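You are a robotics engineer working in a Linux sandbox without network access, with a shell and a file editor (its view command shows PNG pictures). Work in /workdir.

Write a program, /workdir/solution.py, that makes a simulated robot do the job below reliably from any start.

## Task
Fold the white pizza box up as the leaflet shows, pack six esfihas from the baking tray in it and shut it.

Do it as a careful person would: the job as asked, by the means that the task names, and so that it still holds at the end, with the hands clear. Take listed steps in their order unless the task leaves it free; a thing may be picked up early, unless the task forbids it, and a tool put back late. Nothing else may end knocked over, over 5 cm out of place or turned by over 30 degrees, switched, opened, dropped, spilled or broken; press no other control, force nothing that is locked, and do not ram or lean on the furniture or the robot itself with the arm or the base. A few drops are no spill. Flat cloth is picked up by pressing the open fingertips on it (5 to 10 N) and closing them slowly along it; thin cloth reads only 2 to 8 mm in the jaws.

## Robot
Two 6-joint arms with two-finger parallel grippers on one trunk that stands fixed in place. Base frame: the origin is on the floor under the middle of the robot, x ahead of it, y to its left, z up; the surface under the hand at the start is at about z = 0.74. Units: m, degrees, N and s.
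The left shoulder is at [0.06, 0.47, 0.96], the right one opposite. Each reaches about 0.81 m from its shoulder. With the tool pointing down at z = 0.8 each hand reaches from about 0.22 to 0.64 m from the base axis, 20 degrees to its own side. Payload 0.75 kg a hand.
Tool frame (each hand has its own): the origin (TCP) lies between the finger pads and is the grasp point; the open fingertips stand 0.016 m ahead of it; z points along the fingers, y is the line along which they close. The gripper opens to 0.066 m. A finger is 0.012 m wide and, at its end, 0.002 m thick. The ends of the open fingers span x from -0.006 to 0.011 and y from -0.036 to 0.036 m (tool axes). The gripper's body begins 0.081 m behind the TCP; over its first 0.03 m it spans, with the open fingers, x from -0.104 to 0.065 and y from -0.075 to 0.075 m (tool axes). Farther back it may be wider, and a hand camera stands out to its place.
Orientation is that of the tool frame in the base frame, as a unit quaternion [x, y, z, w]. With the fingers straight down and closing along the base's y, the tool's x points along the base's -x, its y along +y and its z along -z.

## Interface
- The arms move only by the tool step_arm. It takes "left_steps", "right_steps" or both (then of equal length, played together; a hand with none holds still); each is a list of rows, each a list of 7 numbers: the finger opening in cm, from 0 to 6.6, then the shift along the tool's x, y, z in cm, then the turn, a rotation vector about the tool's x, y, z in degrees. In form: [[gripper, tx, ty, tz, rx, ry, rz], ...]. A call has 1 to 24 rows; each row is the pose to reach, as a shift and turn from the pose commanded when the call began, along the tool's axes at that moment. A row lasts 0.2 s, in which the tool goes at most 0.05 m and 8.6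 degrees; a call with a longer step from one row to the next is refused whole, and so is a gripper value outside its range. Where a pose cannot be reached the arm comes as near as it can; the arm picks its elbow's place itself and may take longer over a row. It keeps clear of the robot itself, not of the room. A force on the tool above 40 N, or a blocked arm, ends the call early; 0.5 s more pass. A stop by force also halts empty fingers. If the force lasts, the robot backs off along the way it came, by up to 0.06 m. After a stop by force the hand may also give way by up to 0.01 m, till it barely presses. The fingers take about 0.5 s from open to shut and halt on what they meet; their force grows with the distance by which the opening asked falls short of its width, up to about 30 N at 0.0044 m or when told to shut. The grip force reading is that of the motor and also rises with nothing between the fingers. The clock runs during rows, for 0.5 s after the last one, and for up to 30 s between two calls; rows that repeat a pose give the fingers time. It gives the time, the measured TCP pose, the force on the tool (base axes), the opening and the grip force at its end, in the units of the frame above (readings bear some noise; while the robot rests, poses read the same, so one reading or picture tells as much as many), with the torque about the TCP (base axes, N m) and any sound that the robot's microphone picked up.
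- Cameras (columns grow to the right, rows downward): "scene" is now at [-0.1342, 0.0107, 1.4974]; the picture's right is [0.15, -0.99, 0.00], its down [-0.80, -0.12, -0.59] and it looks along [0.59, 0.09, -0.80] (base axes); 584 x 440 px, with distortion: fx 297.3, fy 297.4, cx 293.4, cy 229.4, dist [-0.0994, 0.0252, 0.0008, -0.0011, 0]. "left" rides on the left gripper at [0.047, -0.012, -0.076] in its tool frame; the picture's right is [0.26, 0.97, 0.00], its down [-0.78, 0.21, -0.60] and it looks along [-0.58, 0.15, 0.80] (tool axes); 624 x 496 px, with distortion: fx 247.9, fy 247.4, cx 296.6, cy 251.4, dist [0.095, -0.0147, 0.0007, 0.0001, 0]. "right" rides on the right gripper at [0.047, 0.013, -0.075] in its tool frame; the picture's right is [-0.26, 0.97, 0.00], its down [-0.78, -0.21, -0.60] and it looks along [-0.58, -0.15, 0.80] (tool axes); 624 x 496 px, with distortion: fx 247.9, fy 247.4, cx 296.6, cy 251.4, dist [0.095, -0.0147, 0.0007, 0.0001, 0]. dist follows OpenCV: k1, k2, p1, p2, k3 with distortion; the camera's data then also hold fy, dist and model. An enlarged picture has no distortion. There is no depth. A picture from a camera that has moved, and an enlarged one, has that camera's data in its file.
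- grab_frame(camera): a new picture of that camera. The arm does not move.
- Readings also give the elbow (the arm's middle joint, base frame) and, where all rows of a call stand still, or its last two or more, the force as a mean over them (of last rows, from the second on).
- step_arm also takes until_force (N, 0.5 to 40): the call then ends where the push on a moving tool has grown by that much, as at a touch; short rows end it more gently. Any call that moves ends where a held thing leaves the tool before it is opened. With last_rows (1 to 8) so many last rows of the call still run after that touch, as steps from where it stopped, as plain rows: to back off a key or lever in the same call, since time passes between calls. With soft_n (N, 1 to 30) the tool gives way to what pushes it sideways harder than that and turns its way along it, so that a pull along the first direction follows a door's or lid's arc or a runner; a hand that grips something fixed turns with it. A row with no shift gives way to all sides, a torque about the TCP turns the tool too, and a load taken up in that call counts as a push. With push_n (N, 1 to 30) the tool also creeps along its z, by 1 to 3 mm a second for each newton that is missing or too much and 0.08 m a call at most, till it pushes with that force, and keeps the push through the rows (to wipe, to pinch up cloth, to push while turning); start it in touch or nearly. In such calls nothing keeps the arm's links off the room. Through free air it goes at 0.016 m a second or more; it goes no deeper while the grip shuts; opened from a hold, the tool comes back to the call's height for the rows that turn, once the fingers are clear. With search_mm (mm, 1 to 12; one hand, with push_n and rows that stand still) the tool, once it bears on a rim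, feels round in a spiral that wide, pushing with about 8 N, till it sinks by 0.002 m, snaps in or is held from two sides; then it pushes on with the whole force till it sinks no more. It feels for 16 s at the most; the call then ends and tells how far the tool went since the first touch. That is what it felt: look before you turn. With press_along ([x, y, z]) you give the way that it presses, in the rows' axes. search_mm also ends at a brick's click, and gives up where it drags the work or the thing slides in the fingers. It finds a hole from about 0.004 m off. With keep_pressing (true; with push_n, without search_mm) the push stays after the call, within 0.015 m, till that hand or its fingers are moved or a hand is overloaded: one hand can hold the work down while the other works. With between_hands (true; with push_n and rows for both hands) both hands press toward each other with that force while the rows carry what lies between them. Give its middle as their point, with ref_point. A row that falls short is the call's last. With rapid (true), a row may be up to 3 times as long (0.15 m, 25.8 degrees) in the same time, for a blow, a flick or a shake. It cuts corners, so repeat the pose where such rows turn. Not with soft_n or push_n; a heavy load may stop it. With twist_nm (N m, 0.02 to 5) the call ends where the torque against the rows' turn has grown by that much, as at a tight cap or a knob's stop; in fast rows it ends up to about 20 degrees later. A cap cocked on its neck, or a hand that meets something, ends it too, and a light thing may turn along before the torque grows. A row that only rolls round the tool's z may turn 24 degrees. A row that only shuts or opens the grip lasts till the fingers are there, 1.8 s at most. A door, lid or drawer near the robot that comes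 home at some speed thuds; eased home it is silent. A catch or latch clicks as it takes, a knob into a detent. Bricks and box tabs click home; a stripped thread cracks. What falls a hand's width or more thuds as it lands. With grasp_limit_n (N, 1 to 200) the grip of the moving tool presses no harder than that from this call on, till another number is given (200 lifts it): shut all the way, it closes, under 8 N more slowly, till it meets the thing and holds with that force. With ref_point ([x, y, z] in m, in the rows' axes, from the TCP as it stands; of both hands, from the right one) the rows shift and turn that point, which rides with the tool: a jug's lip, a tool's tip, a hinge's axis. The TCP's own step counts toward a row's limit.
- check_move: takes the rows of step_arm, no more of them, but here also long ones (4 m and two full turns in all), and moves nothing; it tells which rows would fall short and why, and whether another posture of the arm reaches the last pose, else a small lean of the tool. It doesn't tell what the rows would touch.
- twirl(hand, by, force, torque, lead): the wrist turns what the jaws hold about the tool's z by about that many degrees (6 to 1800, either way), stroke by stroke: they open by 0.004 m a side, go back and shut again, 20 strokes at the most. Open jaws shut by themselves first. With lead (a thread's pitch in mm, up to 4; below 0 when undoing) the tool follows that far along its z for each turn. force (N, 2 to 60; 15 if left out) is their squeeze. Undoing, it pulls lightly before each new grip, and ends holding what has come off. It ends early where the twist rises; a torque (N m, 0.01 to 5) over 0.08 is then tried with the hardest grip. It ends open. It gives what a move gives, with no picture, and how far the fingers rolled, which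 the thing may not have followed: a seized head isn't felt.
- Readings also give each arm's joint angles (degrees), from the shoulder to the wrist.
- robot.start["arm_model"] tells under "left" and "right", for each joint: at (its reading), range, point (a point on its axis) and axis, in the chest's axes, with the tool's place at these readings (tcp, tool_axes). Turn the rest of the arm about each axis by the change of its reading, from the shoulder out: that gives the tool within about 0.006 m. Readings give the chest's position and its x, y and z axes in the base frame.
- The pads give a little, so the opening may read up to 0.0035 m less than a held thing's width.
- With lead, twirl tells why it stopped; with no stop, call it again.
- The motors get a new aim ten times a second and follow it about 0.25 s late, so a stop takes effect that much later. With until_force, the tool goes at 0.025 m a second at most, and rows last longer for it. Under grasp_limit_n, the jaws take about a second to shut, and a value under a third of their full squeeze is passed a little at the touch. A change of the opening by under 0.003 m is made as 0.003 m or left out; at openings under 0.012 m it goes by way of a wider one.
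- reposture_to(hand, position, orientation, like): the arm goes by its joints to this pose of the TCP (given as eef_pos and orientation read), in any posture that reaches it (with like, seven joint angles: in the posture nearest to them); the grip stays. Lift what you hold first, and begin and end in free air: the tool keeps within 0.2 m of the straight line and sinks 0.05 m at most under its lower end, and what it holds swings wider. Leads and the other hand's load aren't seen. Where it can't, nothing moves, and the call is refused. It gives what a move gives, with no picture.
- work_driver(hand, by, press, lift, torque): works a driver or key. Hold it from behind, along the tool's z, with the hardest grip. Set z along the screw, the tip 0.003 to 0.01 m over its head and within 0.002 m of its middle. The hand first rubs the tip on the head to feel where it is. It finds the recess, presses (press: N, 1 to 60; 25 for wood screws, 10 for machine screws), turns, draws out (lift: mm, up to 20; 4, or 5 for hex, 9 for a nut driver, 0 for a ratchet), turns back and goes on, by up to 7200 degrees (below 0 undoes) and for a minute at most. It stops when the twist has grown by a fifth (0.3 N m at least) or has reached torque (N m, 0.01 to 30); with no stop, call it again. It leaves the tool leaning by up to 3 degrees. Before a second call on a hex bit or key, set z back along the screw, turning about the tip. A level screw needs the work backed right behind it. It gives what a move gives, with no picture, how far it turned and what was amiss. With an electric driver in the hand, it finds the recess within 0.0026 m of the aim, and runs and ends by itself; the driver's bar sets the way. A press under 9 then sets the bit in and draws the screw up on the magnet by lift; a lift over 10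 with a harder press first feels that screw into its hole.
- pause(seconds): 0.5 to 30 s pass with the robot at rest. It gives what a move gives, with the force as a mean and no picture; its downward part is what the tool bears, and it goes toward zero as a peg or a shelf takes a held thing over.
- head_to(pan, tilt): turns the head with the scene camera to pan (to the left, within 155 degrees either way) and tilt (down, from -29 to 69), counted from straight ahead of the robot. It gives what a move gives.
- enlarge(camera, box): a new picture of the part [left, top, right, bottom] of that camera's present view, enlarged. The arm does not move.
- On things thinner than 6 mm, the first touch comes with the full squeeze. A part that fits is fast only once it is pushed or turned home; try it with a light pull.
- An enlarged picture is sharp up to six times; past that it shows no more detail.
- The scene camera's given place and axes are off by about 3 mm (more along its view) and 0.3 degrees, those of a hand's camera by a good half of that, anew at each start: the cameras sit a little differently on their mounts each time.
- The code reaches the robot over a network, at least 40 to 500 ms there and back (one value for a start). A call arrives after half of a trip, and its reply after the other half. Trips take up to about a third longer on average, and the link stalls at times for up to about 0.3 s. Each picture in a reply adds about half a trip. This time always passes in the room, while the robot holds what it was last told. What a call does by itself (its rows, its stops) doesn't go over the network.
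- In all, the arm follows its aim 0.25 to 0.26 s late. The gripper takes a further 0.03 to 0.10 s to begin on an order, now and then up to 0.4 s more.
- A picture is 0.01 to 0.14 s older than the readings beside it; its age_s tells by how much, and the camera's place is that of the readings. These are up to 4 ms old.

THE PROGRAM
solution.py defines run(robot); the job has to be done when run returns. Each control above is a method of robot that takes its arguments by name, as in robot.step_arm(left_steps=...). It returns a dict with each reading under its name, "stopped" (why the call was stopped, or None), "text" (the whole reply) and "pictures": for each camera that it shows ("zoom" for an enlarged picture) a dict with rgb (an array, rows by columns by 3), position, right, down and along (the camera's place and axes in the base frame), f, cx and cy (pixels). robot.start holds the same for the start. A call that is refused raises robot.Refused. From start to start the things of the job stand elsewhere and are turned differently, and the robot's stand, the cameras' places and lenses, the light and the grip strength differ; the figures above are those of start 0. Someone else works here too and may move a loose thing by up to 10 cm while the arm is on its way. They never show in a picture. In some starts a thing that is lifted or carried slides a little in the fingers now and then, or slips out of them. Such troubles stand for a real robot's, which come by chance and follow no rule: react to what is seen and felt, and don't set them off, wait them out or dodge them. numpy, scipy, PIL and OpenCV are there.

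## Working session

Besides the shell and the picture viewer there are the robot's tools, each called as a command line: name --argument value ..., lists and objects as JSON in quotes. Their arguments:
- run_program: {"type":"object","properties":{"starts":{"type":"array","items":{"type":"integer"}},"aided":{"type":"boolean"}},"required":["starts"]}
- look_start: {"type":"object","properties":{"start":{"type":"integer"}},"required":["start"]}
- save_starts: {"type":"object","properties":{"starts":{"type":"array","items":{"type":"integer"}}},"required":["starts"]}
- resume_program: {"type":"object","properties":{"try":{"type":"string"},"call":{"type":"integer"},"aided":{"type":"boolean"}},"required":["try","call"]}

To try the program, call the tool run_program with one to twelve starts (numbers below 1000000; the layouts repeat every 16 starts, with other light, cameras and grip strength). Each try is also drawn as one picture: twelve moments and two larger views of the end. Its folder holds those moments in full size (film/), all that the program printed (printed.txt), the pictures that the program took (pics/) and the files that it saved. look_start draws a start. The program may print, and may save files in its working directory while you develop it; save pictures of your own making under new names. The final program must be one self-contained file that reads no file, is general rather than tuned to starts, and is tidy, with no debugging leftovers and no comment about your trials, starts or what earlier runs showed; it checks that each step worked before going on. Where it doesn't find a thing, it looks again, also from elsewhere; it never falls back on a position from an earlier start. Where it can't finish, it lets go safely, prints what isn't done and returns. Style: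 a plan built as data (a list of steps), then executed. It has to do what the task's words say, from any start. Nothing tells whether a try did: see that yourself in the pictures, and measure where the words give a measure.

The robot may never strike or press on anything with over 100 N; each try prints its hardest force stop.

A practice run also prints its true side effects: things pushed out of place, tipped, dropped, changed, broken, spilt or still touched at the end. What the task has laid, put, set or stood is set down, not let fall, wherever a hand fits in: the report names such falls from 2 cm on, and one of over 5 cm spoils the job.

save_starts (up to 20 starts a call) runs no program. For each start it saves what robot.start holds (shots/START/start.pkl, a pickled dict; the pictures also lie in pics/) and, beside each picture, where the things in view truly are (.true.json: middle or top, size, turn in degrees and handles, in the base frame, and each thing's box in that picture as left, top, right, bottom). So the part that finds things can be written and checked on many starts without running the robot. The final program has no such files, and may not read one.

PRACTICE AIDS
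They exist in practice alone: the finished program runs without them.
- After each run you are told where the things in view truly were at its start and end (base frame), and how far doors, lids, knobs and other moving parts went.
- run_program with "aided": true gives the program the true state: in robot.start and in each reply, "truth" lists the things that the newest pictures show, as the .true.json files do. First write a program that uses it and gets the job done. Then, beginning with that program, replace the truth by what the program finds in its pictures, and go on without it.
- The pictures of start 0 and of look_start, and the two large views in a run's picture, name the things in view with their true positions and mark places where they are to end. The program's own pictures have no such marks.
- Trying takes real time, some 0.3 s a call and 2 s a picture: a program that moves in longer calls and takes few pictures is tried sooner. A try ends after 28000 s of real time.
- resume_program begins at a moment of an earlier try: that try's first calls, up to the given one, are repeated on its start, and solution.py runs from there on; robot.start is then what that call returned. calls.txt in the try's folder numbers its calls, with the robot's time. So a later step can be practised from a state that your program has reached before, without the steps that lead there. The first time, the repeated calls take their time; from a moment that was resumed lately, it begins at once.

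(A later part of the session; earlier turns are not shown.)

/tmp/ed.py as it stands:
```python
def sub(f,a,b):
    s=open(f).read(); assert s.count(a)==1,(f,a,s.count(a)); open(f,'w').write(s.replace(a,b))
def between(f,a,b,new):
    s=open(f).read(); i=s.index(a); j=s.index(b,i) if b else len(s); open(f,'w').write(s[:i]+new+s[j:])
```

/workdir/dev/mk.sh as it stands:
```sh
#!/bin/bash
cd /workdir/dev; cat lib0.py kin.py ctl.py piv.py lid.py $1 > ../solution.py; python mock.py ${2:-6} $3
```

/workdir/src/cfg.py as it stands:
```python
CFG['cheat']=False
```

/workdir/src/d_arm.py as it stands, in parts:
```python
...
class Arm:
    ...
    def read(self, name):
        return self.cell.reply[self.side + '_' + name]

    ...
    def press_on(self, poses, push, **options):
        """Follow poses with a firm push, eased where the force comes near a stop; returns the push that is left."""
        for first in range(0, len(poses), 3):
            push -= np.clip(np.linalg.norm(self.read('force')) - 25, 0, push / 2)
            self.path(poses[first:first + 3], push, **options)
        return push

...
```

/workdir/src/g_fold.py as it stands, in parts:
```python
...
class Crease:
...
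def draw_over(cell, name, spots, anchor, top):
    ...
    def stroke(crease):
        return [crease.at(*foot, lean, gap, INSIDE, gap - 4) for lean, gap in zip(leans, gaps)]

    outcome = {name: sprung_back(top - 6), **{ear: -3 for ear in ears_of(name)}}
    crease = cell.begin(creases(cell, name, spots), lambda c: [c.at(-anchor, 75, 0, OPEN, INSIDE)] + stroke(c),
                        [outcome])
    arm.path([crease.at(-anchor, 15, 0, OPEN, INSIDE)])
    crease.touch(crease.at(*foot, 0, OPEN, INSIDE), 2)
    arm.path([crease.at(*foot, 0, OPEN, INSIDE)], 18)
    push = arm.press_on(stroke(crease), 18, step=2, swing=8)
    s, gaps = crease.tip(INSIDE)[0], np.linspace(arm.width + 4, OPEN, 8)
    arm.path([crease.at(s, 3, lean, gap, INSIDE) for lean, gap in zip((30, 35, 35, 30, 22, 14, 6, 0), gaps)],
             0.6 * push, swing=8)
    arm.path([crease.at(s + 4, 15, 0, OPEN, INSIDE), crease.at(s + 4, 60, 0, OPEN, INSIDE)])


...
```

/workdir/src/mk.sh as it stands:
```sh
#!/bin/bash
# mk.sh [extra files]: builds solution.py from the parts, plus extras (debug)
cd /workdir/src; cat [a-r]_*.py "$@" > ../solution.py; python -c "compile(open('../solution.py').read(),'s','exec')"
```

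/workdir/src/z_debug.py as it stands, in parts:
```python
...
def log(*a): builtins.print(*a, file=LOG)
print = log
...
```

```bash
cd /workdir/src; cat > /tmp/e3.py <<'E'
exec(open('/tmp/ed.py').read())
f='g_fold.py'
sub(f,"    push = arm.press_on(stroke(crease), 18, step=2, swing=8)\n","""    # Once the hand leans, the flap itself helps to keep the fingertip on its spot.
    arm.press_on(stroke(crease)[:6], 18, swing=8)
    push = arm.press_on(stroke(crease)[6:], 10, swing=8)
""")
E
python3 /tmp/e3.py; echo "CFG.update(cheat=False, stop='roll_ear')" > cfg.py; ./mk.sh z_debug.py; cd ../runs; cat > /tmp/draw.py <<'E'
import glob,re,sys
for d in sorted(sum([glob.glob('/workdir/runs/%s_start*'%r) for r in sys.argv[1:]],[])):
    cur={}; out=[]; name=None
    for l in list(open(d+'/log.txt'))+['STEP end']:
        if l.startswith('STEP'):
            if name: out.append('%s %d>%d>%d F%d%s'%(name,s0,mx,cur[name],F,stop))
            name=None
            if 'draw_over' in l:
                name={'far side':'fs','near side':'ns','far wing':'fW','near wing':'nW'}[' '.join(l.split()[2:4])]; s0=mx=cur.get(name,0); F=0; stop=''
        if l.startswith('   '):
            for k,v in re.findall(r' (\w+)=(-?\d+)',l): cur[k]=int(v)
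            if name:
                mx=max(mx,cur[name]); m=re.search(r' F (\S+) (\S+) (\S+)',l)
                if m: F=max(F,sum(float(x)**2 for x in m.groups())**.5)
                if 'passed its' in l: stop='!'
    print(d.split('/')[-1],' | '.join(o for o in out if ' F0' not in o))
E
python3 /tmp/draw.py 135
```

```text
135_start224 fs 72>135>78 F27 | fs 78>140>82 F30 | ns 70>118>70 F27! | ns 70>118>70 F26! | ns 70>70>70 F7 | ns 70>120>70 F28! | ns 70>119>70 F27! | ns 70>144>81 F28 | fW 59>59>59 F4 | fW 59>172>92 F29 | nW 63>172>93 F28
135_start226 fs 73>116>73 F23! | fs 73>73>73 F10 | fs 73>134>78 F27 | fs 75>141>82 F29 | ns 71>128>76 F29 | ns 76>139>80 F28 | fW 64>172>92 F28 | nW 63>172>94 F29
135_start227 fs 75>141>82 F30 | fs 79>145>85 F29 | ns 74>145>84 F33 | fW 60>172>94 F29 | nW 64>172>96 F27
135_start228 fs 72>118>72 F24! | fs 72>142>81 F31 | ns 72>145>82 F28 | fW 64>64>64 F7 | fW 64>172>92 F33 | nW 63>172>92 F28
135_start230 fs 73>121>73 F24! | fs 73>141>82 F28 | ns 72>140>81 F29 | fW 64>64>64 F4 | fW 64>171>90 F34 | nW 63>172>93 F28
135_start232 fs 74>119>74 F26! | fs 74>138>80 F26 | fs 80>140>82 F30 | ns 72>144>84 F30 | fW 64>172>93 F31 | nW 63>172>94 F27
135_start233 fs 71>139>80 F27 | ns 70>118>70 F27! | ns 70>142>80 F29 | fW 63>171>91 F30 | nW 63>172>92 F28
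135_start235 fs 74>142>82 F30 | ns 72>147>85 F31 | fW 65>65>65 F6 | fW 65>172>96 F30 | nW 64>172>95 F28
135_start236 fs 74>141>82 F27 | ns 64>143>80 F28 | fW 64>172>95 F30 | nW 65>172>96 F27
135_start237 fs 75>134>78 F26 | fs 78>136>79 F27 | fs 78>139>80 F27 | ns 73>147>85 F28 | fW 66>172>95 F28 | nW 63>172>95 F28
135_start238 fs 72>145>84 F26 | ns 71>119>71 F28! | ns 71>146>82 F32 | fW 60>172>90 F31 | nW 62>172>93 F28
135_start239 fs 73>143>82 F27 | ns 70>146>84 F28 | fW 64>172>93 F29 | nW 64>172>95 F29
```

run_program --starts '[224,226,228,232,233,238]' --aided true

```text
start 224: the program ran to its end; ended at 575 s after 382 calls; force stops 0; side effects: none; picture: runs/136_start224/film.png
truly, at the start (base frame, m): white pizza box middle [0.394, 0.101, 0.741], turned 17.0 degrees; esfiha middle [0.389, -0.18, 0.753], turned -81.0 degrees; white pizza box inside top [0.394, 0.102, 0.743], turned 17.0 degrees; esfiha middle [0.47, -0.168, 0.753], turned 19.0 degrees; esfiha middle [0.401, -0.261, 0.753], turned -31.0 degrees; esfiha middle [0.563, -0.236, 0.753], turned 169.0 degrees; esfiha middle [0.551, -0.155, 0.753], turned 119.0 degrees; esfiha middle [0.482, -0.249, 0.753], turned 69.0 degrees; baking tray middle [0.476, -0.208, 0.744], turned -81.0 degrees; white pizza box left side middle [0.276, 0.065, 0.741], turned to 0.0 degrees (shut 90.0, open 0.0); white pizza box inner wall middle [0.445, -0.069, 0.741], turned to 0.0 degrees (shut 90.0, open 0.0); white pizza box left front ear middle [0.314, -0.06, 0.741], turned to 0.0 degrees (shut 90.0, open 0.0); white pizza box left back ear middle [0.24, 0.188, 0.741], turned to 0.0 degrees (shut 90.0, open 0.0); white pizza box wall top middle [0.438, -0.046, 0.741], turned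 to 0.0 degrees (shut 90.0, open 0.0); white pizza box front wall middle [0.431, -0.022, 0.741], turned to -0.0 degrees (shut 90.0, open 0.0); white pizza box back wall middle [0.357, 0.224, 0.741], turned to -0.0 degrees (shut 90.0, open 0.0)
truly, at the end (base frame, m): white pizza box middle [0.478, 0.15, 0.742], turned 0.0 degrees; white pizza box inside top [0.478, 0.151, 0.743], turned 0.0 degrees; white pizza box left side middle [0.372, 0.15, 0.763], turned to 78.3 degrees (shut 90.0, open 0.0); white pizza box left back ear middle [0.375, 0.277, 0.763], turned to 6.0 degrees (shut 90.0, open 0.0); white pizza box back wall middle [0.478, 0.278, 0.742], turned to -0.0 degrees (shut 90.0, open 0.0); white pizza box left front ear middle [0.371, 0.02, 0.762], turned to -1.3 degrees (shut 90.0, open 0.0); white pizza box right side middle [0.583, 0.149, 0.763], turned to 80.3 degrees (shut 90.0, open 0.0); white pizza box right back ear middle [0.582, 0.277, 0.763], turned to 4.6 degrees (shut 90.0, open 0.0); white pizza box front wall middle [0.477, 0.021, 0.742], turned to 0.2 degrees (shut 90.0, open 0.0); white pizza box wall top middle [0.477, -0.004, 0.742], turned to 0.0 degrees (shut 90.0, open 0.0); white pizza box left lid wing middle [0.365, 0.404, 0.742], turned to 0.1 degrees (shut 90.0, open 0.0); white pizza box lid middle [0.479, 0.401, 0.741], turned to 0.0 degrees (shut 90.0, open 0.0); white pizza box inner wall middle [0.477, -0.028, 0.742], turned to 0.4 degrees (shut 90.0, open 0.0); white pizza box right front ear middle [0.583, 0.019, 0.763], turned to -1.1 degrees (shut 90.0, open 0.0); white pizza box right lid wing middle [0.593, 0.403, 0.742], turned to 0.2 degrees (shut 90.0, open 0.0); leaflet middle [0.735, 0.247, 0.873], turned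 -82.0 degrees
truly, parts that move: white pizza box left side turns from 90 (shut) to 0 (open) degrees: 0 at the start, -0.1 to 137.4 on the way, 78.3 at the end; white pizza box inner wall turns from 90 (shut) to 0 (open) degrees: 0 at the start, 0 to 0.4 on the way, 0.4 at the end; white pizza box left front ear turns from 90 (shut) to 0 (open) degrees: 0 at the start, -3 to 0.9 on the way, -1.3 at the end; white pizza box left back ear turns from 90 (shut) to 0 (open) degrees: 0 at the start, -2.5 to 40.6 on the way, 6 at the end; white pizza box wall top turns from 90 (shut) to 0 (open) degrees: 0 at the start, 0 to 0 on the way, 0 at the end; white pizza box front wall turns from 90 (shut) to 0 (open) degrees: -0 at the start, -0 to 1 on the way, 0.2 at the end; white pizza box back wall turns from 90 (shut) to 0 (open) degrees: -0 at the start, -0.6 to 4.7 on the way, -0 at the end; white pizza box right side turns from 90 (shut) to 0 (open) degrees: 0 at the start, -0.1 to 137.5 on the way, 80.3 at the end
stopped calls 380 real 644 ns=78 nbe=6 fs=80 fbe=5

start 226: the program ran to its end; ended at 678 s after 450 calls; force stops 0; side effects: none; picture: runs/136_start226/film.png
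truly, at the start (base frame, m): white pizza box middle [0.306, 0.135, 0.741], turned -6.0 degrees; esfiha middle [0.418, -0.207, 0.753], turned -166.0 degrees; white pizza box inside top [0.306, 0.136, 0.743], turned -6.0 degrees; esfiha middle [0.33, -0.131, 0.753], turned -16.0 degrees; esfiha middle [0.5, -0.201, 0.753], turned 94.0 degrees; esfiha middle [0.336, -0.213, 0.753], turned -66.0 degrees; esfiha middle [0.494, -0.119, 0.753], turned 144.0 degrees; esfiha middle [0.412, -0.125, 0.753], turned -116.0 degrees; baking tray middle [0.415, -0.166, 0.744], turned 94.0 degrees; white pizza box front wall middle [0.291, 0.007, 0.741], turned to -0.0 degrees (shut 90.0, open 0.0); white pizza box wall top middle [0.288, -0.017, 0.741], turned to 0.0 degrees (shut 90.0, open 0.0); white pizza box inner wall middle [0.286, -0.042, 0.741], turned to 0.0 degrees (shut 90.0, open 0.0); white pizza box left front ear middle [0.169, 0.019, 0.741], turned to 0.0 degrees (shut 90.0, open 0.0); white pizza box left side middle [0.183, 0.149, 0.741], turned to 0.0 degrees (shut 90.0, open 0.0); white pizza box right front ear middle [0.413, -0.009, 0.741], turned to 0.0 degrees (shut 90.0, open 0.0); white pizza box right side middle [0.428, 0.121, 0.741], turned to 0.0 degrees (shut 90.0, open 0.0)
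truly, at the end (base frame, m): white pizza box middle [0.391, 0.259, 0.741], turned 26.0 degrees; esfiha middle [0.418, -0.207, 0.753], turned -166.0 degrees; white pizza box inside top [0.391, 0.261, 0.743], turned 26.0 degrees; esfiha middle [0.412, -0.125, 0.753], turned -116.0 degrees; white pizza box left side middle [0.296, 0.214, 0.763], turned to 80.0 degrees (shut 90.0, open 0.0); white pizza box left back ear middle [0.242, 0.329, 0.763], turned to 1.8 degrees (shut 90.0, open 0.0); white pizza box left front ear middle [0.352, 0.096, 0.763], turned to -0.5 degrees (shut 90.0, open 0.0); white pizza box back wall middle [0.336, 0.375, 0.741], turned to -0.0 degrees (shut 90.0, open 0.0); white pizza box front wall middle [0.447, 0.143, 0.742], turned to 0.5 degrees (shut 90.0, open 0.0); white pizza box right side middle [0.486, 0.304, 0.763], turned to 80.4 degrees (shut 90.0, open 0.0); white pizza box wall top middle [0.457, 0.121, 0.742], turned to -0.0 degrees (shut 90.0, open 0.0); white pizza box right back ear middle [0.429, 0.419, 0.763], turned to 5.0 degrees (shut 90.0, open 0.0); white pizza box inner wall middle [0.468, 0.099, 0.742], turned to 0.3 degrees (shut 90.0, open 0.0); white pizza box right front ear middle [0.543, 0.187, 0.763], turned to -0.9 degrees (shut 90.0, open 0.0); white pizza box left lid wing middle [0.179, 0.44, 0.742], turned to 0.1 degrees (shut 90.0, open 0.0); white pizza box lid middle [0.283, 0.486, 0.741], turned to -0.0 degrees (shut 90.0, open 0.0)
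truly, parts that move: white pizza box front wall turns from 90 (shut) to 0 (open) degrees: -0 at the start, -0 to 1 on the way, 0.5 at the end; white pizza box wall top turns from 90 (shut) to 0 (open) degrees: 0 at the start, 0 to 0 on the way, -0 at the end; white pizza box inner wall turns from 90 (shut) to 0 (open) degrees: 0 at the start, 0 to 0.3 on the way, 0.3 at the end; white pizza box left front ear turns from 90 (shut) to 0 (open) degrees: 0 at the start, -6.1 to 0.8 on the way, -0.5 at the end; white pizza box left side turns from 90 (shut) to 0 (open) degrees: 0 at the start, -0.1 to 139.3 on the way, 80 at the end; white pizza box right front ear turns from 90 (shut) to 0 (open) degrees: 0 at the start, -4.1 to 0 on the way, -0.9 at the end; white pizza box right side turns from 90 (shut) to 0 (open) degrees: 0 at the start, -0.1 to 137.4 on the way, 80.4 at the end; white pizza box back wall turns from 90 (shut) to 0 (open) degrees: -0 at the start, -1.6 to 4.3 on the way, -0 at the end
stopped calls 448 real 777 ns=80 fs=80 fbe=5

start 228: the program ran to its end; ended at 502 s after 319 calls; force stops 0; side effects: none; picture: runs/136_start228/film.png
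truly, at the start (base frame, m): white pizza box middle [0.323, 0.258, 0.741], turned 1.0 degrees; esfiha middle [0.312, -0.054, 0.753], turned -141.0 degrees; white pizza box inside top [0.323, 0.26, 0.743], turned 1.0 degrees; esfiha middle [0.281, -0.215, 0.753], turned 59.0 degrees; esfiha middle [0.361, -0.231, 0.753], turned 9.0 degrees; esfiha middle [0.393, -0.07, 0.753], turned 169.0 degrees; esfiha middle [0.377, -0.15, 0.753], turned -91.0 degrees; esfiha middle [0.297, -0.134, 0.753], turned -41.0 degrees; baking tray middle [0.337, -0.142, 0.744], turned 169.0 degrees; white pizza box wall top middle [0.325, 0.105, 0.741], turned to 0.0 degrees (shut 90.0, open 0.0); white pizza box front wall middle [0.325, 0.13, 0.741], turned to -0.0 degrees (shut 90.0, open 0.0); white pizza box inner wall middle [0.325, 0.08, 0.741], turned to 0.0 degrees (shut 90.0, open 0.0); white pizza box right front ear middle [0.448, 0.129, 0.741], turned to 0.0 degrees (shut 90.0, open 0.0); white pizza box right side middle [0.446, 0.26, 0.741], turned to 0.0 degrees (shut 90.0, open 0.0); white pizza box left side middle [0.2, 0.256, 0.741], turned to 0.0 degrees (shut 90.0, open 0.0); white pizza box back wall middle [0.321, 0.386, 0.741], turned to -0.0 degrees (shut 90.0, open 0.0)
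truly, at the end (base frame, m): white pizza box middle [0.45, 0.575, 0.742], turned -2.0 degrees; white pizza box inside top [0.45, 0.577, 0.743], turned -2.0 degrees; white pizza box left side middle [0.346, 0.579, 0.763], turned to 82.5 degrees (shut 90.0, open 0.0); white pizza box left back ear middle [0.35, 0.707, 0.763], turned to -2.0 degrees (shut 90.0, open 0.0); white pizza box left front ear middle [0.338, 0.449, 0.762], turned to -5.4 degrees (shut 90.0, open 0.0); white pizza box back wall middle [0.455, 0.704, 0.741], turned to -0.0 degrees (shut 90.0, open 0.0); white pizza box front wall middle [0.445, 0.447, 0.742], turned to 0.1 degrees (shut 90.0, open 0.0); white pizza box right side middle [0.556, 0.571, 0.763], turned to 78.3 degrees (shut 90.0, open 0.0); white pizza box wall top middle [0.444, 0.422, 0.742], turned to 0.1 degrees (shut 90.0, open 0.0); white pizza box inner wall middle [0.443, 0.398, 0.742], turned to 0.8 degrees (shut 90.0, open 0.0); white pizza box right front ear middle [0.549, 0.441, 0.763], turned to 4.6 degrees (shut 90.0, open 0.0); white pizza box right back ear middle [0.561, 0.699, 0.762], turned to -0.6 degrees (shut 90.0, open 0.0); white pizza box lid middle [0.46, 0.827, 0.741], turned to 0.0 degrees (shut 90.0, open 0.0); white pizza box left lid wing middle [0.346, 0.834, 0.742], turned to 0.2 degrees (shut 90.0, open 0.0); white pizza box right lid wing middle [0.573, 0.825, 0.742], turned to 0.1 degrees (shut 90.0, open 0.0); leaflet middle [0.631, 0.325, 0.873], turned -99.0 degrees
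truly, parts that move: white pizza box wall top turns from 90 (shut) to 0 (open) degrees: 0 at the start, -0.2 to 0.8 on the way, 0.1 at the end; white pizza box front wall turns from 90 (shut) to 0 (open) degrees: -0 at the start, -0.4 to 3.5 on the way, 0.1 at the end; white pizza box inner wall turns from 90 (shut) to 0 (open) degrees: 0 at the start, 0 to 1.2 on the way, 0.8 at the end; white pizza box right front ear turns from 90 (shut) to 0 (open) degrees: 0 at the start, -8.7 to 45.9 on the way, 4.6 at the end; white pizza box right side turns from 90 (shut) to 0 (open) degrees: 0 at the start, -0.1 to 141 on the way, 78.3 at the end; white pizza box left side turns from 90 (shut) to 0 (open) degrees: 0 at the start, 0 to 145.2 on the way, 82.5 at the end; white pizza box back wall turns from 90 (shut) to 0 (open) degrees: -0 at the start, -0.3 to 2.9 on the way, -0 at the end; white pizza box lid turns from 90 (shut) to 0 (open) degrees: 0 at the start, -0.3 to 0.1 on the way, 0 at the end
stopped calls 316 real 562 fs=78 ns=82 nfe=-5

start 232: the program ran to its end; ended at 653 s after 382 calls; force stops 0; side effects: none; picture: runs/136_start232/film.png
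truly, at the start (base frame, m): white pizza box middle [0.404, 0.293, 0.741], turned 18.0 degrees; esfiha middle [0.492, -0.043, 0.753], turned 133.0 degrees; white pizza box inside top [0.403, 0.294, 0.743], turned 18.0 degrees; esfiha middle [0.524, -0.119, 0.753], turned -177.0 degrees; esfiha middle [0.448, -0.151, 0.753], turned 83.0 degrees; esfiha middle [0.341, -0.107, 0.753], turned -67.0 degrees; esfiha middle [0.417, -0.075, 0.753], turned 33.0 degrees; esfiha middle [0.373, -0.182, 0.753], turned -17.0 degrees; white pizza box left front ear middle [0.328, 0.13, 0.741], turned to 0.0 degrees (shut 90.0, open 0.0); white pizza box left side middle [0.287, 0.254, 0.741], turned to 0.0 degrees (shut 90.0, open 0.0); white pizza box front wall middle [0.444, 0.171, 0.741], turned to -0.0 degrees (shut 90.0, open 0.0); white pizza box wall top middle [0.452, 0.147, 0.741], turned to 0.0 degrees (shut 90.0, open 0.0); white pizza box inner wall middle [0.46, 0.124, 0.741], turned to 0.0 degrees (shut 90.0, open 0.0); baking tray middle [0.433, -0.113, 0.744], turned -67.0 degrees; white pizza box right front ear middle [0.562, 0.208, 0.741], turned to 0.0 degrees (shut 90.0, open 0.0); white pizza box left back ear middle [0.247, 0.375, 0.741], turned to 0.0 degrees (shut 90.0, open 0.0)
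truly, at the end (base frame, m): white pizza box middle [0.496, 0.222, 0.742], turned 2.0 degrees; esfiha middle [0.492, -0.044, 0.753], turned 133.0 degrees; white pizza box inside top [0.496, 0.223, 0.743], turned 2.0 degrees; esfiha middle [0.341, -0.107, 0.753], turned -67.0 degrees; white pizza box left side middle [0.391, 0.219, 0.763], turned to 79.6 degrees (shut 90.0, open 0.0); white pizza box left back ear middle [0.39, 0.346, 0.763], turned to 5.8 degrees (shut 90.0, open 0.0); white pizza box back wall middle [0.492, 0.35, 0.741], turned to -0.0 degrees (shut 90.0, open 0.0); white pizza box left front ear middle [0.394, 0.089, 0.763], turned to -0.9 degrees (shut 90.0, open 0.0); white pizza box right side middle [0.601, 0.225, 0.763], turned to 79.8 degrees (shut 90.0, open 0.0); white pizza box right back ear middle [0.595, 0.352, 0.763], turned to 6.1 degrees (shut 90.0, open 0.0); white pizza box front wall middle [0.499, 0.094, 0.742], turned to 0.2 degrees (shut 90.0, open 0.0); white pizza box wall top middle [0.5, 0.069, 0.742], turned to 0.0 degrees (shut 90.0, open 0.0); white pizza box left lid wing middle [0.375, 0.473, 0.742], turned to 0.1 degrees (shut 90.0, open 0.0); white pizza box lid middle [0.489, 0.473, 0.741], turned to 0.0 degrees (shut 90.0, open 0.0); white pizza box inner wall middle [0.501, 0.044, 0.742], turned to 0.4 degrees (shut 90.0, open 0.0); white pizza box right front ear middle [0.605, 0.094, 0.763], turned to -1.1 degrees (shut 90.0, open 0.0)
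truly, parts that move: white pizza box left front ear turns from 90 (shut) to 0 (open) degrees: 0 at the start, -3.3 to 1.2 on the way, -0.9 at the end; white pizza box left side turns from 90 (shut) to 0 (open) degrees: 0 at the start, -0.1 to 137.3 on the way, 79.6 at the end; white pizza box front wall turns from 90 (shut) to 0 (open) degrees: -0 at the start, -0 to 1 on the way, 0.2 at the end; white pizza box wall top turns from 90 (shut) to 0 (open) degrees: 0 at the start, 0 to 0 on the way, 0 at the end; white pizza box inner wall turns from 90 (shut) to 0 (open) degrees: 0 at the start, 0 to 0.4 on the way, 0.4 at the end; white pizza box right front ear turns from 90 (shut) to 0 (open) degrees: 0 at the start, -3.6 to 0 on the way, -1.1 at the end; white pizza box left back ear turns from 90 (shut) to 0 (open) degrees: 0 at the start, -2.9 to 41.3 on the way, 5.8 at the end; white pizza box lid turns from 90 (shut) to 0 (open) degrees: 0 at the start, -0.2 to 0.1 on the way, 0 at the end
stopped calls 379 real 719 ns=80 nbe=6 fbe=6 fs=80

start 233: the program ran to its end; ended at 606 s after 397 calls; force stops 0; side effects: none; picture: runs/136_start233/film.png
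truly, at the start (base frame, m): white pizza box middle [0.346, 0.139, 0.741], turned 24.0 degrees; esfiha middle [0.461, -0.22, 0.753], turned -56.0 degrees; white pizza box inside top [0.345, 0.14, 0.743], turned 24.0 degrees; esfiha middle [0.522, -0.121, 0.753], turned -106.0 degrees; esfiha middle [0.541, -0.201, 0.753], turned -156.0 degrees; esfiha middle [0.621, -0.182, 0.753], turned 104.0 degrees; esfiha middle [0.442, -0.141, 0.753], turned -6.0 degrees; esfiha middle [0.601, -0.102, 0.753], turned 154.0 degrees; white pizza box front wall middle [0.399, 0.022, 0.741], turned to -0.0 degrees (shut 90.0, open 0.0); white pizza box wall top middle [0.409, -0.001, 0.741], turned to 0.0 degrees (shut 90.0, open 0.0); white pizza box left side middle [0.234, 0.088, 0.741], turned to 0.0 degrees (shut 90.0, open 0.0); white pizza box left front ear middle [0.287, -0.03, 0.741], turned to 0.0 degrees (shut 90.0, open 0.0); white pizza box inner wall middle [0.419, -0.023, 0.741], turned to 0.0 degrees (shut 90.0, open 0.0); white pizza box right side middle [0.458, 0.189, 0.741], turned to 0.0 degrees (shut 90.0, open 0.0); white pizza box right front ear middle [0.512, 0.07, 0.741], turned to 0.0 degrees (shut 90.0, open 0.0); white pizza box back wall middle [0.294, 0.256, 0.741], turned to -0.0 degrees (shut 90.0, open 0.0)
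truly, at the end (base frame, m): white pizza box middle [0.425, 0.148, 0.742], turned 29.0 degrees; esfiha middle [0.461, -0.22, 0.753], turned -56.0 degrees; white pizza box inside top [0.424, 0.149, 0.743], turned 29.0 degrees; esfiha middle [0.522, -0.121, 0.753], turned -106.0 degrees; esfiha middle [0.442, -0.141, 0.753], turned -6.0 degrees; esfiha middle [0.601, -0.102, 0.753], turned 154.0 degrees; white pizza box left side middle [0.332, 0.097, 0.763], turned to 78.9 degrees (shut 90.0, open 0.0); white pizza box left back ear middle [0.273, 0.21, 0.763], turned to 6.8 degrees (shut 90.0, open 0.0); white pizza box back wall middle [0.362, 0.26, 0.741], turned to -0.0 degrees (shut 90.0, open 0.0); white pizza box right side middle [0.517, 0.199, 0.763], turned to 79.1 degrees (shut 90.0, open 0.0); white pizza box left front ear middle [0.395, -0.018, 0.762], turned to -1.4 degrees (shut 90.0, open 0.0); white pizza box right back ear middle [0.453, 0.31, 0.763], turned to 4.8 degrees (shut 90.0, open 0.0); white pizza box front wall middle [0.487, 0.036, 0.742], turned to 0.3 degrees (shut 90.0, open 0.0); white pizza box wall top middle [0.499, 0.014, 0.742], turned to 0.0 degrees (shut 90.0, open 0.0); white pizza box left lid wing middle [0.202, 0.315, 0.742], turned to 0.1 degrees (shut 90.0, open 0.0); white pizza box lid middle [0.303, 0.368, 0.741], turned to -0.0 degrees (shut 90.0, open 0.0)
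truly, parts that move: white pizza box front wall turns from 90 (shut) to 0 (open) degrees: -0 at the start, -0 to 1.1 on the way, 0.3 at the end; white pizza box wall top turns from 90 (shut) to 0 (open) degrees: 0 at the start, -0.1 to 0 on the way, 0 at the end; white pizza box left side turns from 90 (shut) to 0 (open) degrees: 0 at the start, -0.1 to 135.6 on the way, 78.9 at the end; white pizza box left front ear turns from 90 (shut) to 0 (open) degrees: 0 at the start, -1.9 to 1 on the way, -1.4 at the end; white pizza box inner wall turns from 90 (shut) to 0 (open) degrees: 0 at the start, 0 to 0.4 on the way, 0.4 at the end; white pizza box right side turns from 90 (shut) to 0 (open) degrees: 0 at the start, -0.1 to 138.2 on the way, 79.1 at the end; white pizza box right front ear turns from 90 (shut) to 0 (open) degrees: 0 at the start, -4 to 0 on the way, -1.2 at the end; white pizza box back wall turns from 90 (shut) to 0 (open) degrees: -0 at the start, -2.5 to 4.7 on the way, -0 at the end
stopped calls 394 real 683 ns=79 fs=79 fbe=5 nbe=7

start 238: the program ran to its end; ended at 558 s after 382 calls; force stops 0; side effects: none; picture: runs/136_start238/film.png
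truly, at the start (base frame, m): white pizza box middle [0.425, 0.347, 0.741], turned -17.0 degrees; esfiha middle [0.369, -0.063, 0.753], turned 24.0 degrees; white pizza box inside top [0.425, 0.348, 0.743], turned -17.0 degrees; esfiha middle [0.29, -0.083, 0.753], turned -76.0 degrees; esfiha middle [0.449, -0.043, 0.753], turned 124.0 degrees; esfiha middle [0.31, -0.163, 0.753], turned -26.0 degrees; esfiha middle [0.469, -0.123, 0.753], turned 174.0 degrees; esfiha middle [0.389, -0.143, 0.753], turned 74.0 degrees; white pizza box wall top middle [0.381, 0.2, 0.741], turned to 0.0 degrees (shut 90.0, open 0.0); white pizza box front wall middle [0.388, 0.224, 0.741], turned to -0.0 degrees (shut 90.0, open 0.0); white pizza box inner wall middle [0.374, 0.176, 0.741], turned to 0.0 degrees (shut 90.0, open 0.0); white pizza box left front ear middle [0.27, 0.257, 0.741], turned to 0.0 degrees (shut 90.0, open 0.0); white pizza box right front ear middle [0.505, 0.187, 0.741], turned to 0.0 degrees (shut 90.0, open 0.0); baking tray middle [0.379, -0.103, 0.744], turned -76.0 degrees; white pizza box left side middle [0.306, 0.382, 0.741], turned to 0.0 degrees (shut 90.0, open 0.0); white pizza box right side middle [0.543, 0.312, 0.741], turned to 0.0 degrees (shut 90.0, open 0.0)
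truly, at the end (base frame, m): white pizza box middle [0.427, 0.367, 0.742], turned 19.0 degrees; white pizza box inside top [0.427, 0.369, 0.743], turned 19.0 degrees; white pizza box left side middle [0.328, 0.333, 0.763], turned to 80.9 degrees (shut 90.0, open 0.0); white pizza box left back ear middle [0.285, 0.453, 0.762], turned to -2.4 degrees (shut 90.0, open 0.0); white pizza box back wall middle [0.385, 0.489, 0.742], turned to -0.0 degrees (shut 90.0, open 0.0); white pizza box left front ear middle [0.371, 0.21, 0.763], turned to -1.0 degrees (shut 90.0, open 0.0); white pizza box right side middle [0.527, 0.402, 0.763], turned to 79.9 degrees (shut 90.0, open 0.0); white pizza box front wall middle [0.47, 0.246, 0.742], turned to 0.5 degrees (shut 90.0, open 0.0); white pizza box wall top middle [0.478, 0.223, 0.742], turned to 0.0 degrees (shut 90.0, open 0.0); white pizza box right back ear middle [0.485, 0.523, 0.763], turned to -0.3 degrees (shut 90.0, open 0.0); white pizza box right front ear middle [0.568, 0.279, 0.763], turned to 3.3 degrees (shut 90.0, open 0.0); white pizza box inner wall middle [0.486, 0.2, 0.742], turned to 0.5 degrees (shut 90.0, open 0.0); white pizza box lid middle [0.344, 0.605, 0.741], turned to -0.0 degrees (shut 90.0, open 0.0); white pizza box left lid wing middle [0.236, 0.57, 0.742], turned to 0.1 degrees (shut 90.0, open 0.0); white pizza box right lid wing middle [0.451, 0.645, 0.742], turned to 0.0 degrees (shut 90.0, open 0.0); leaflet middle [0.701, 0.228, 0.873], turned -93.0 degrees
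truly, parts that move: white pizza box wall top turns from 90 (shut) to 0 (open) degrees: 0 at the start, -0.2 to 0.5 on the way, 0 at the end; white pizza box front wall turns from 90 (shut) to 0 (open) degrees: -0 at the start, -1.5 to 3.3 on the way, 0.5 at the end; white pizza box inner wall turns from 90 (shut) to 0 (open) degrees: 0 at the start, 0 to 1.1 on the way, 0.5 at the end; white pizza box left front ear turns from 90 (shut) to 0 (open) degrees: 0 at the start, -12.9 to 3.1 on the way, -1 at the end; white pizza box right front ear turns from 90 (shut) to 0 (open) degrees: 0 at the start, -5.6 to 40.3 on the way, 3.3 at the end; white pizza box left side turns from 90 (shut) to 0 (open) degrees: 0 at the start, -0.1 to 143.4 on the way, 80.9 at the end; white pizza box right side turns from 90 (shut) to 0 (open) degrees: 0 at the start, -0.1 to 138.8 on the way, 79.9 at the end; white pizza box back wall turns from 90 (shut) to 0 (open) degrees: -0 at the start, -1.7 to 4.3 on the way, -0 at the end
stopped calls 380 real 637 ffe=3 ns=81 fs=80
```

```bash
python3 /tmp/draw.py 136
```

```text
136_start224 fs 72>138>79 F23 | fs 79>137>80 F24 | fs 80>136>81 F22 | fs 78>136>81 F20 | ns 72>137>78 F31 | ns 78>134>78 F30
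136_start226 fs 73>134>77 F26 | fs 77>77>77 F11 | fs 77>136>78 F26 | fs 78>78>78 F12 | fs 78>124>79 F23 | fs 79>79>77 F11 | fs 77>136>79 F26 | fs 77>137>81 F26 | ns 72>139>80 F29
136_start228 fs 74>141>81 F23 | ns 70>145>82 F27
136_start232 fs 73>137>80 F26 | fs 80>136>80 F23 | fs 76>136>80 F25 | ns 73>134>78 F29 | ns 78>137>80 F31
136_start233 fs 73>130>74 F25 | fs 74>74>74 F9 | fs 74>138>80 F26 | fs 78>136>80 F23 | ns 72>134>78 F26 | ns 78>136>79 F29
136_start238 fs 73>136>79 F26 | fs 79>139>81 F27 | ns 73>143>81 F27
```

```bash
cd /workdir/src; cat > /tmp/e4.py <<'E'
exec(open('/tmp/ed.py').read())
f='g_fold.py'
between(f,"    # Once the hand leans, the flap","    s, gaps = crease.tip","""    # Where the hand turns from rising to sinking, the joints' friction adds to the push, so that is eased there.
    for part, push in ((slice(6), 18), (slice(6, 9), 10), (slice(9, None), 18)):
        push = arm.press_on(stroke(crease)[part], push, swing=8)
""")
E
python3 /tmp/e4.py; ./mk.sh z_debug.py; cd ../runs; for s in 224 232; do grep -A16 "STEP draw_over near side" 135_start$s/log.txt | grep "draw_over l" | tail -7 | cut -c1-100; done; grep -A20 "STEP draw_over far side" 135_start236/log.txt | grep "draw_over l" | cut -c1-100
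```

```text
   390 draw_over l @ -80 46 15 e -0 1 -0 F -10 7 26 g 48.5 0N ns=101 box 456 164 4  
   391 draw_over l @ -71 46 18 e 1 -0 -1 F -12 8 25 g 39.0 0N ns=122 nbe=1 box 457 164 5  
   392 draw_over l @ -69 46 15 e 0 -0 0 F -11 6 18 g 28.3 1N ns=136 nfe=-4 nbe=-3 box 457 163 4  
   393 draw_over l @ -67 46 17 e -0 -2 6 F 3 -0 14 g 22.0 6N ns=141 nfe=-8 nbe=-8 box 458 163 5  
   394 draw_over l @ -68 46 18 e -1 -2 10 F 1 2 20 g 18.7 7N ns=144 nfe=-15 nbe=-16 box 459 163 5  
   395 draw_over l @ -91 46 4 e 2 -0 1 F 6 -4 2 g 66.0 0N ns=81 nfe=-3 nbe=-2 box 459 163 4  
   396 draw_over l @ -97 48 60 e -1 1 -0 F 1 2 -4 g 66.0 0N  box 458 163 4  
   323 draw_over l @ -76 47 16 e 2 0 0 F -13 6 27 g 46.0 0N ns=106 box 475 220 3  
   324 draw_over l @ -69 47 18 e 2 0 -0 F -11 6 20 g 36.7 0N ns=126 nbe=1 box 476 220 3  
   325 draw_over l @ -67 46 15 e 0 -0 1 F 3 -1 12 g 26.1 4N nfe=-10 ns=140 nbe=-11 box 476 220 3  
   326 draw_over l @ -69 47 15 e 1 -3 6 F 4 -1 13 g 20.3 6N nfe=-17 ns=144 nbe=-18 box 482 219 4  
   327 draw_over l @ -69 47 15 e 1 -3 7 F 2 -0 16 g 20.3 5N nfe=-18 nbe=-20 box 482 219 4  
   328 draw_over l @ -92 46 5 e 3 -1 1 F 7 -3 1 g 65.9 0N nfe=-6 ns=84 nbe=-2 box 483 220 3  
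   329 draw_over l @ -99 48 60 e -0 0 -1 F -0 2 -5 g 65.9 0N  box 483 220 3  
   155 draw_over l @ 91 0 16 e 0 1 1 F 1 -1 2 g 65.9 0N  box 392 157 23  
   158 draw_over l @ 91 -1 4 e 0 -1 1 F 3 1 23 g 65.5 0N  box 392 157 23  
   159 draw_over l @ 83 -0 10 e -0 0 0 F 8 -6 12 g 52.9 0N fs=85 box 394 158 23  
   160 draw_over l @ 78 -1 16 e -0 1 0 F 5 -4 13 g 47.5 0N fs=104 box 393 159 23  
   161 draw_over l @ 70 -1 18 e -0 1 -1 F -2 2 27 g 37.1 0N fs=125 fbe=1 box 393 159 23  
   162 draw_over l @ 70 -2 15 e 3 0 0 F -1 4 12 g 25.9 6N ffe=-4 fs=137 fbe=-4 box 393 159 23  
   163 draw_over l @ 73 -2 17 e 8 0 7 F 1 2 3 g 21.2 2N ffe=-3 fs=135 box 393 159 23  ['stopped in r
   164 draw_over l @ 73 -3 15 e 8 -0 6 F -1 4 15 g 19.8 6N ffe=-4 fs=138 box 393 159 23  
   165 draw_over l @ 75 -3 13 e 11 -1 4 F -1 4 25 g 20.2 7N ffe=-8 fs=141 fbe=-9 box 393 159 23  
   166 draw_over l @ 99 -3 4 e -3 -2 0 F -5 2 17 g 65.9 0N ffe=0 fs=82 fbe=-2 box 391 157 23  
   167 draw_over l @ 105 -0 57 e -1 0 -4 F -1 1 -4 g 65.9 0N  box 391 157 23  
```

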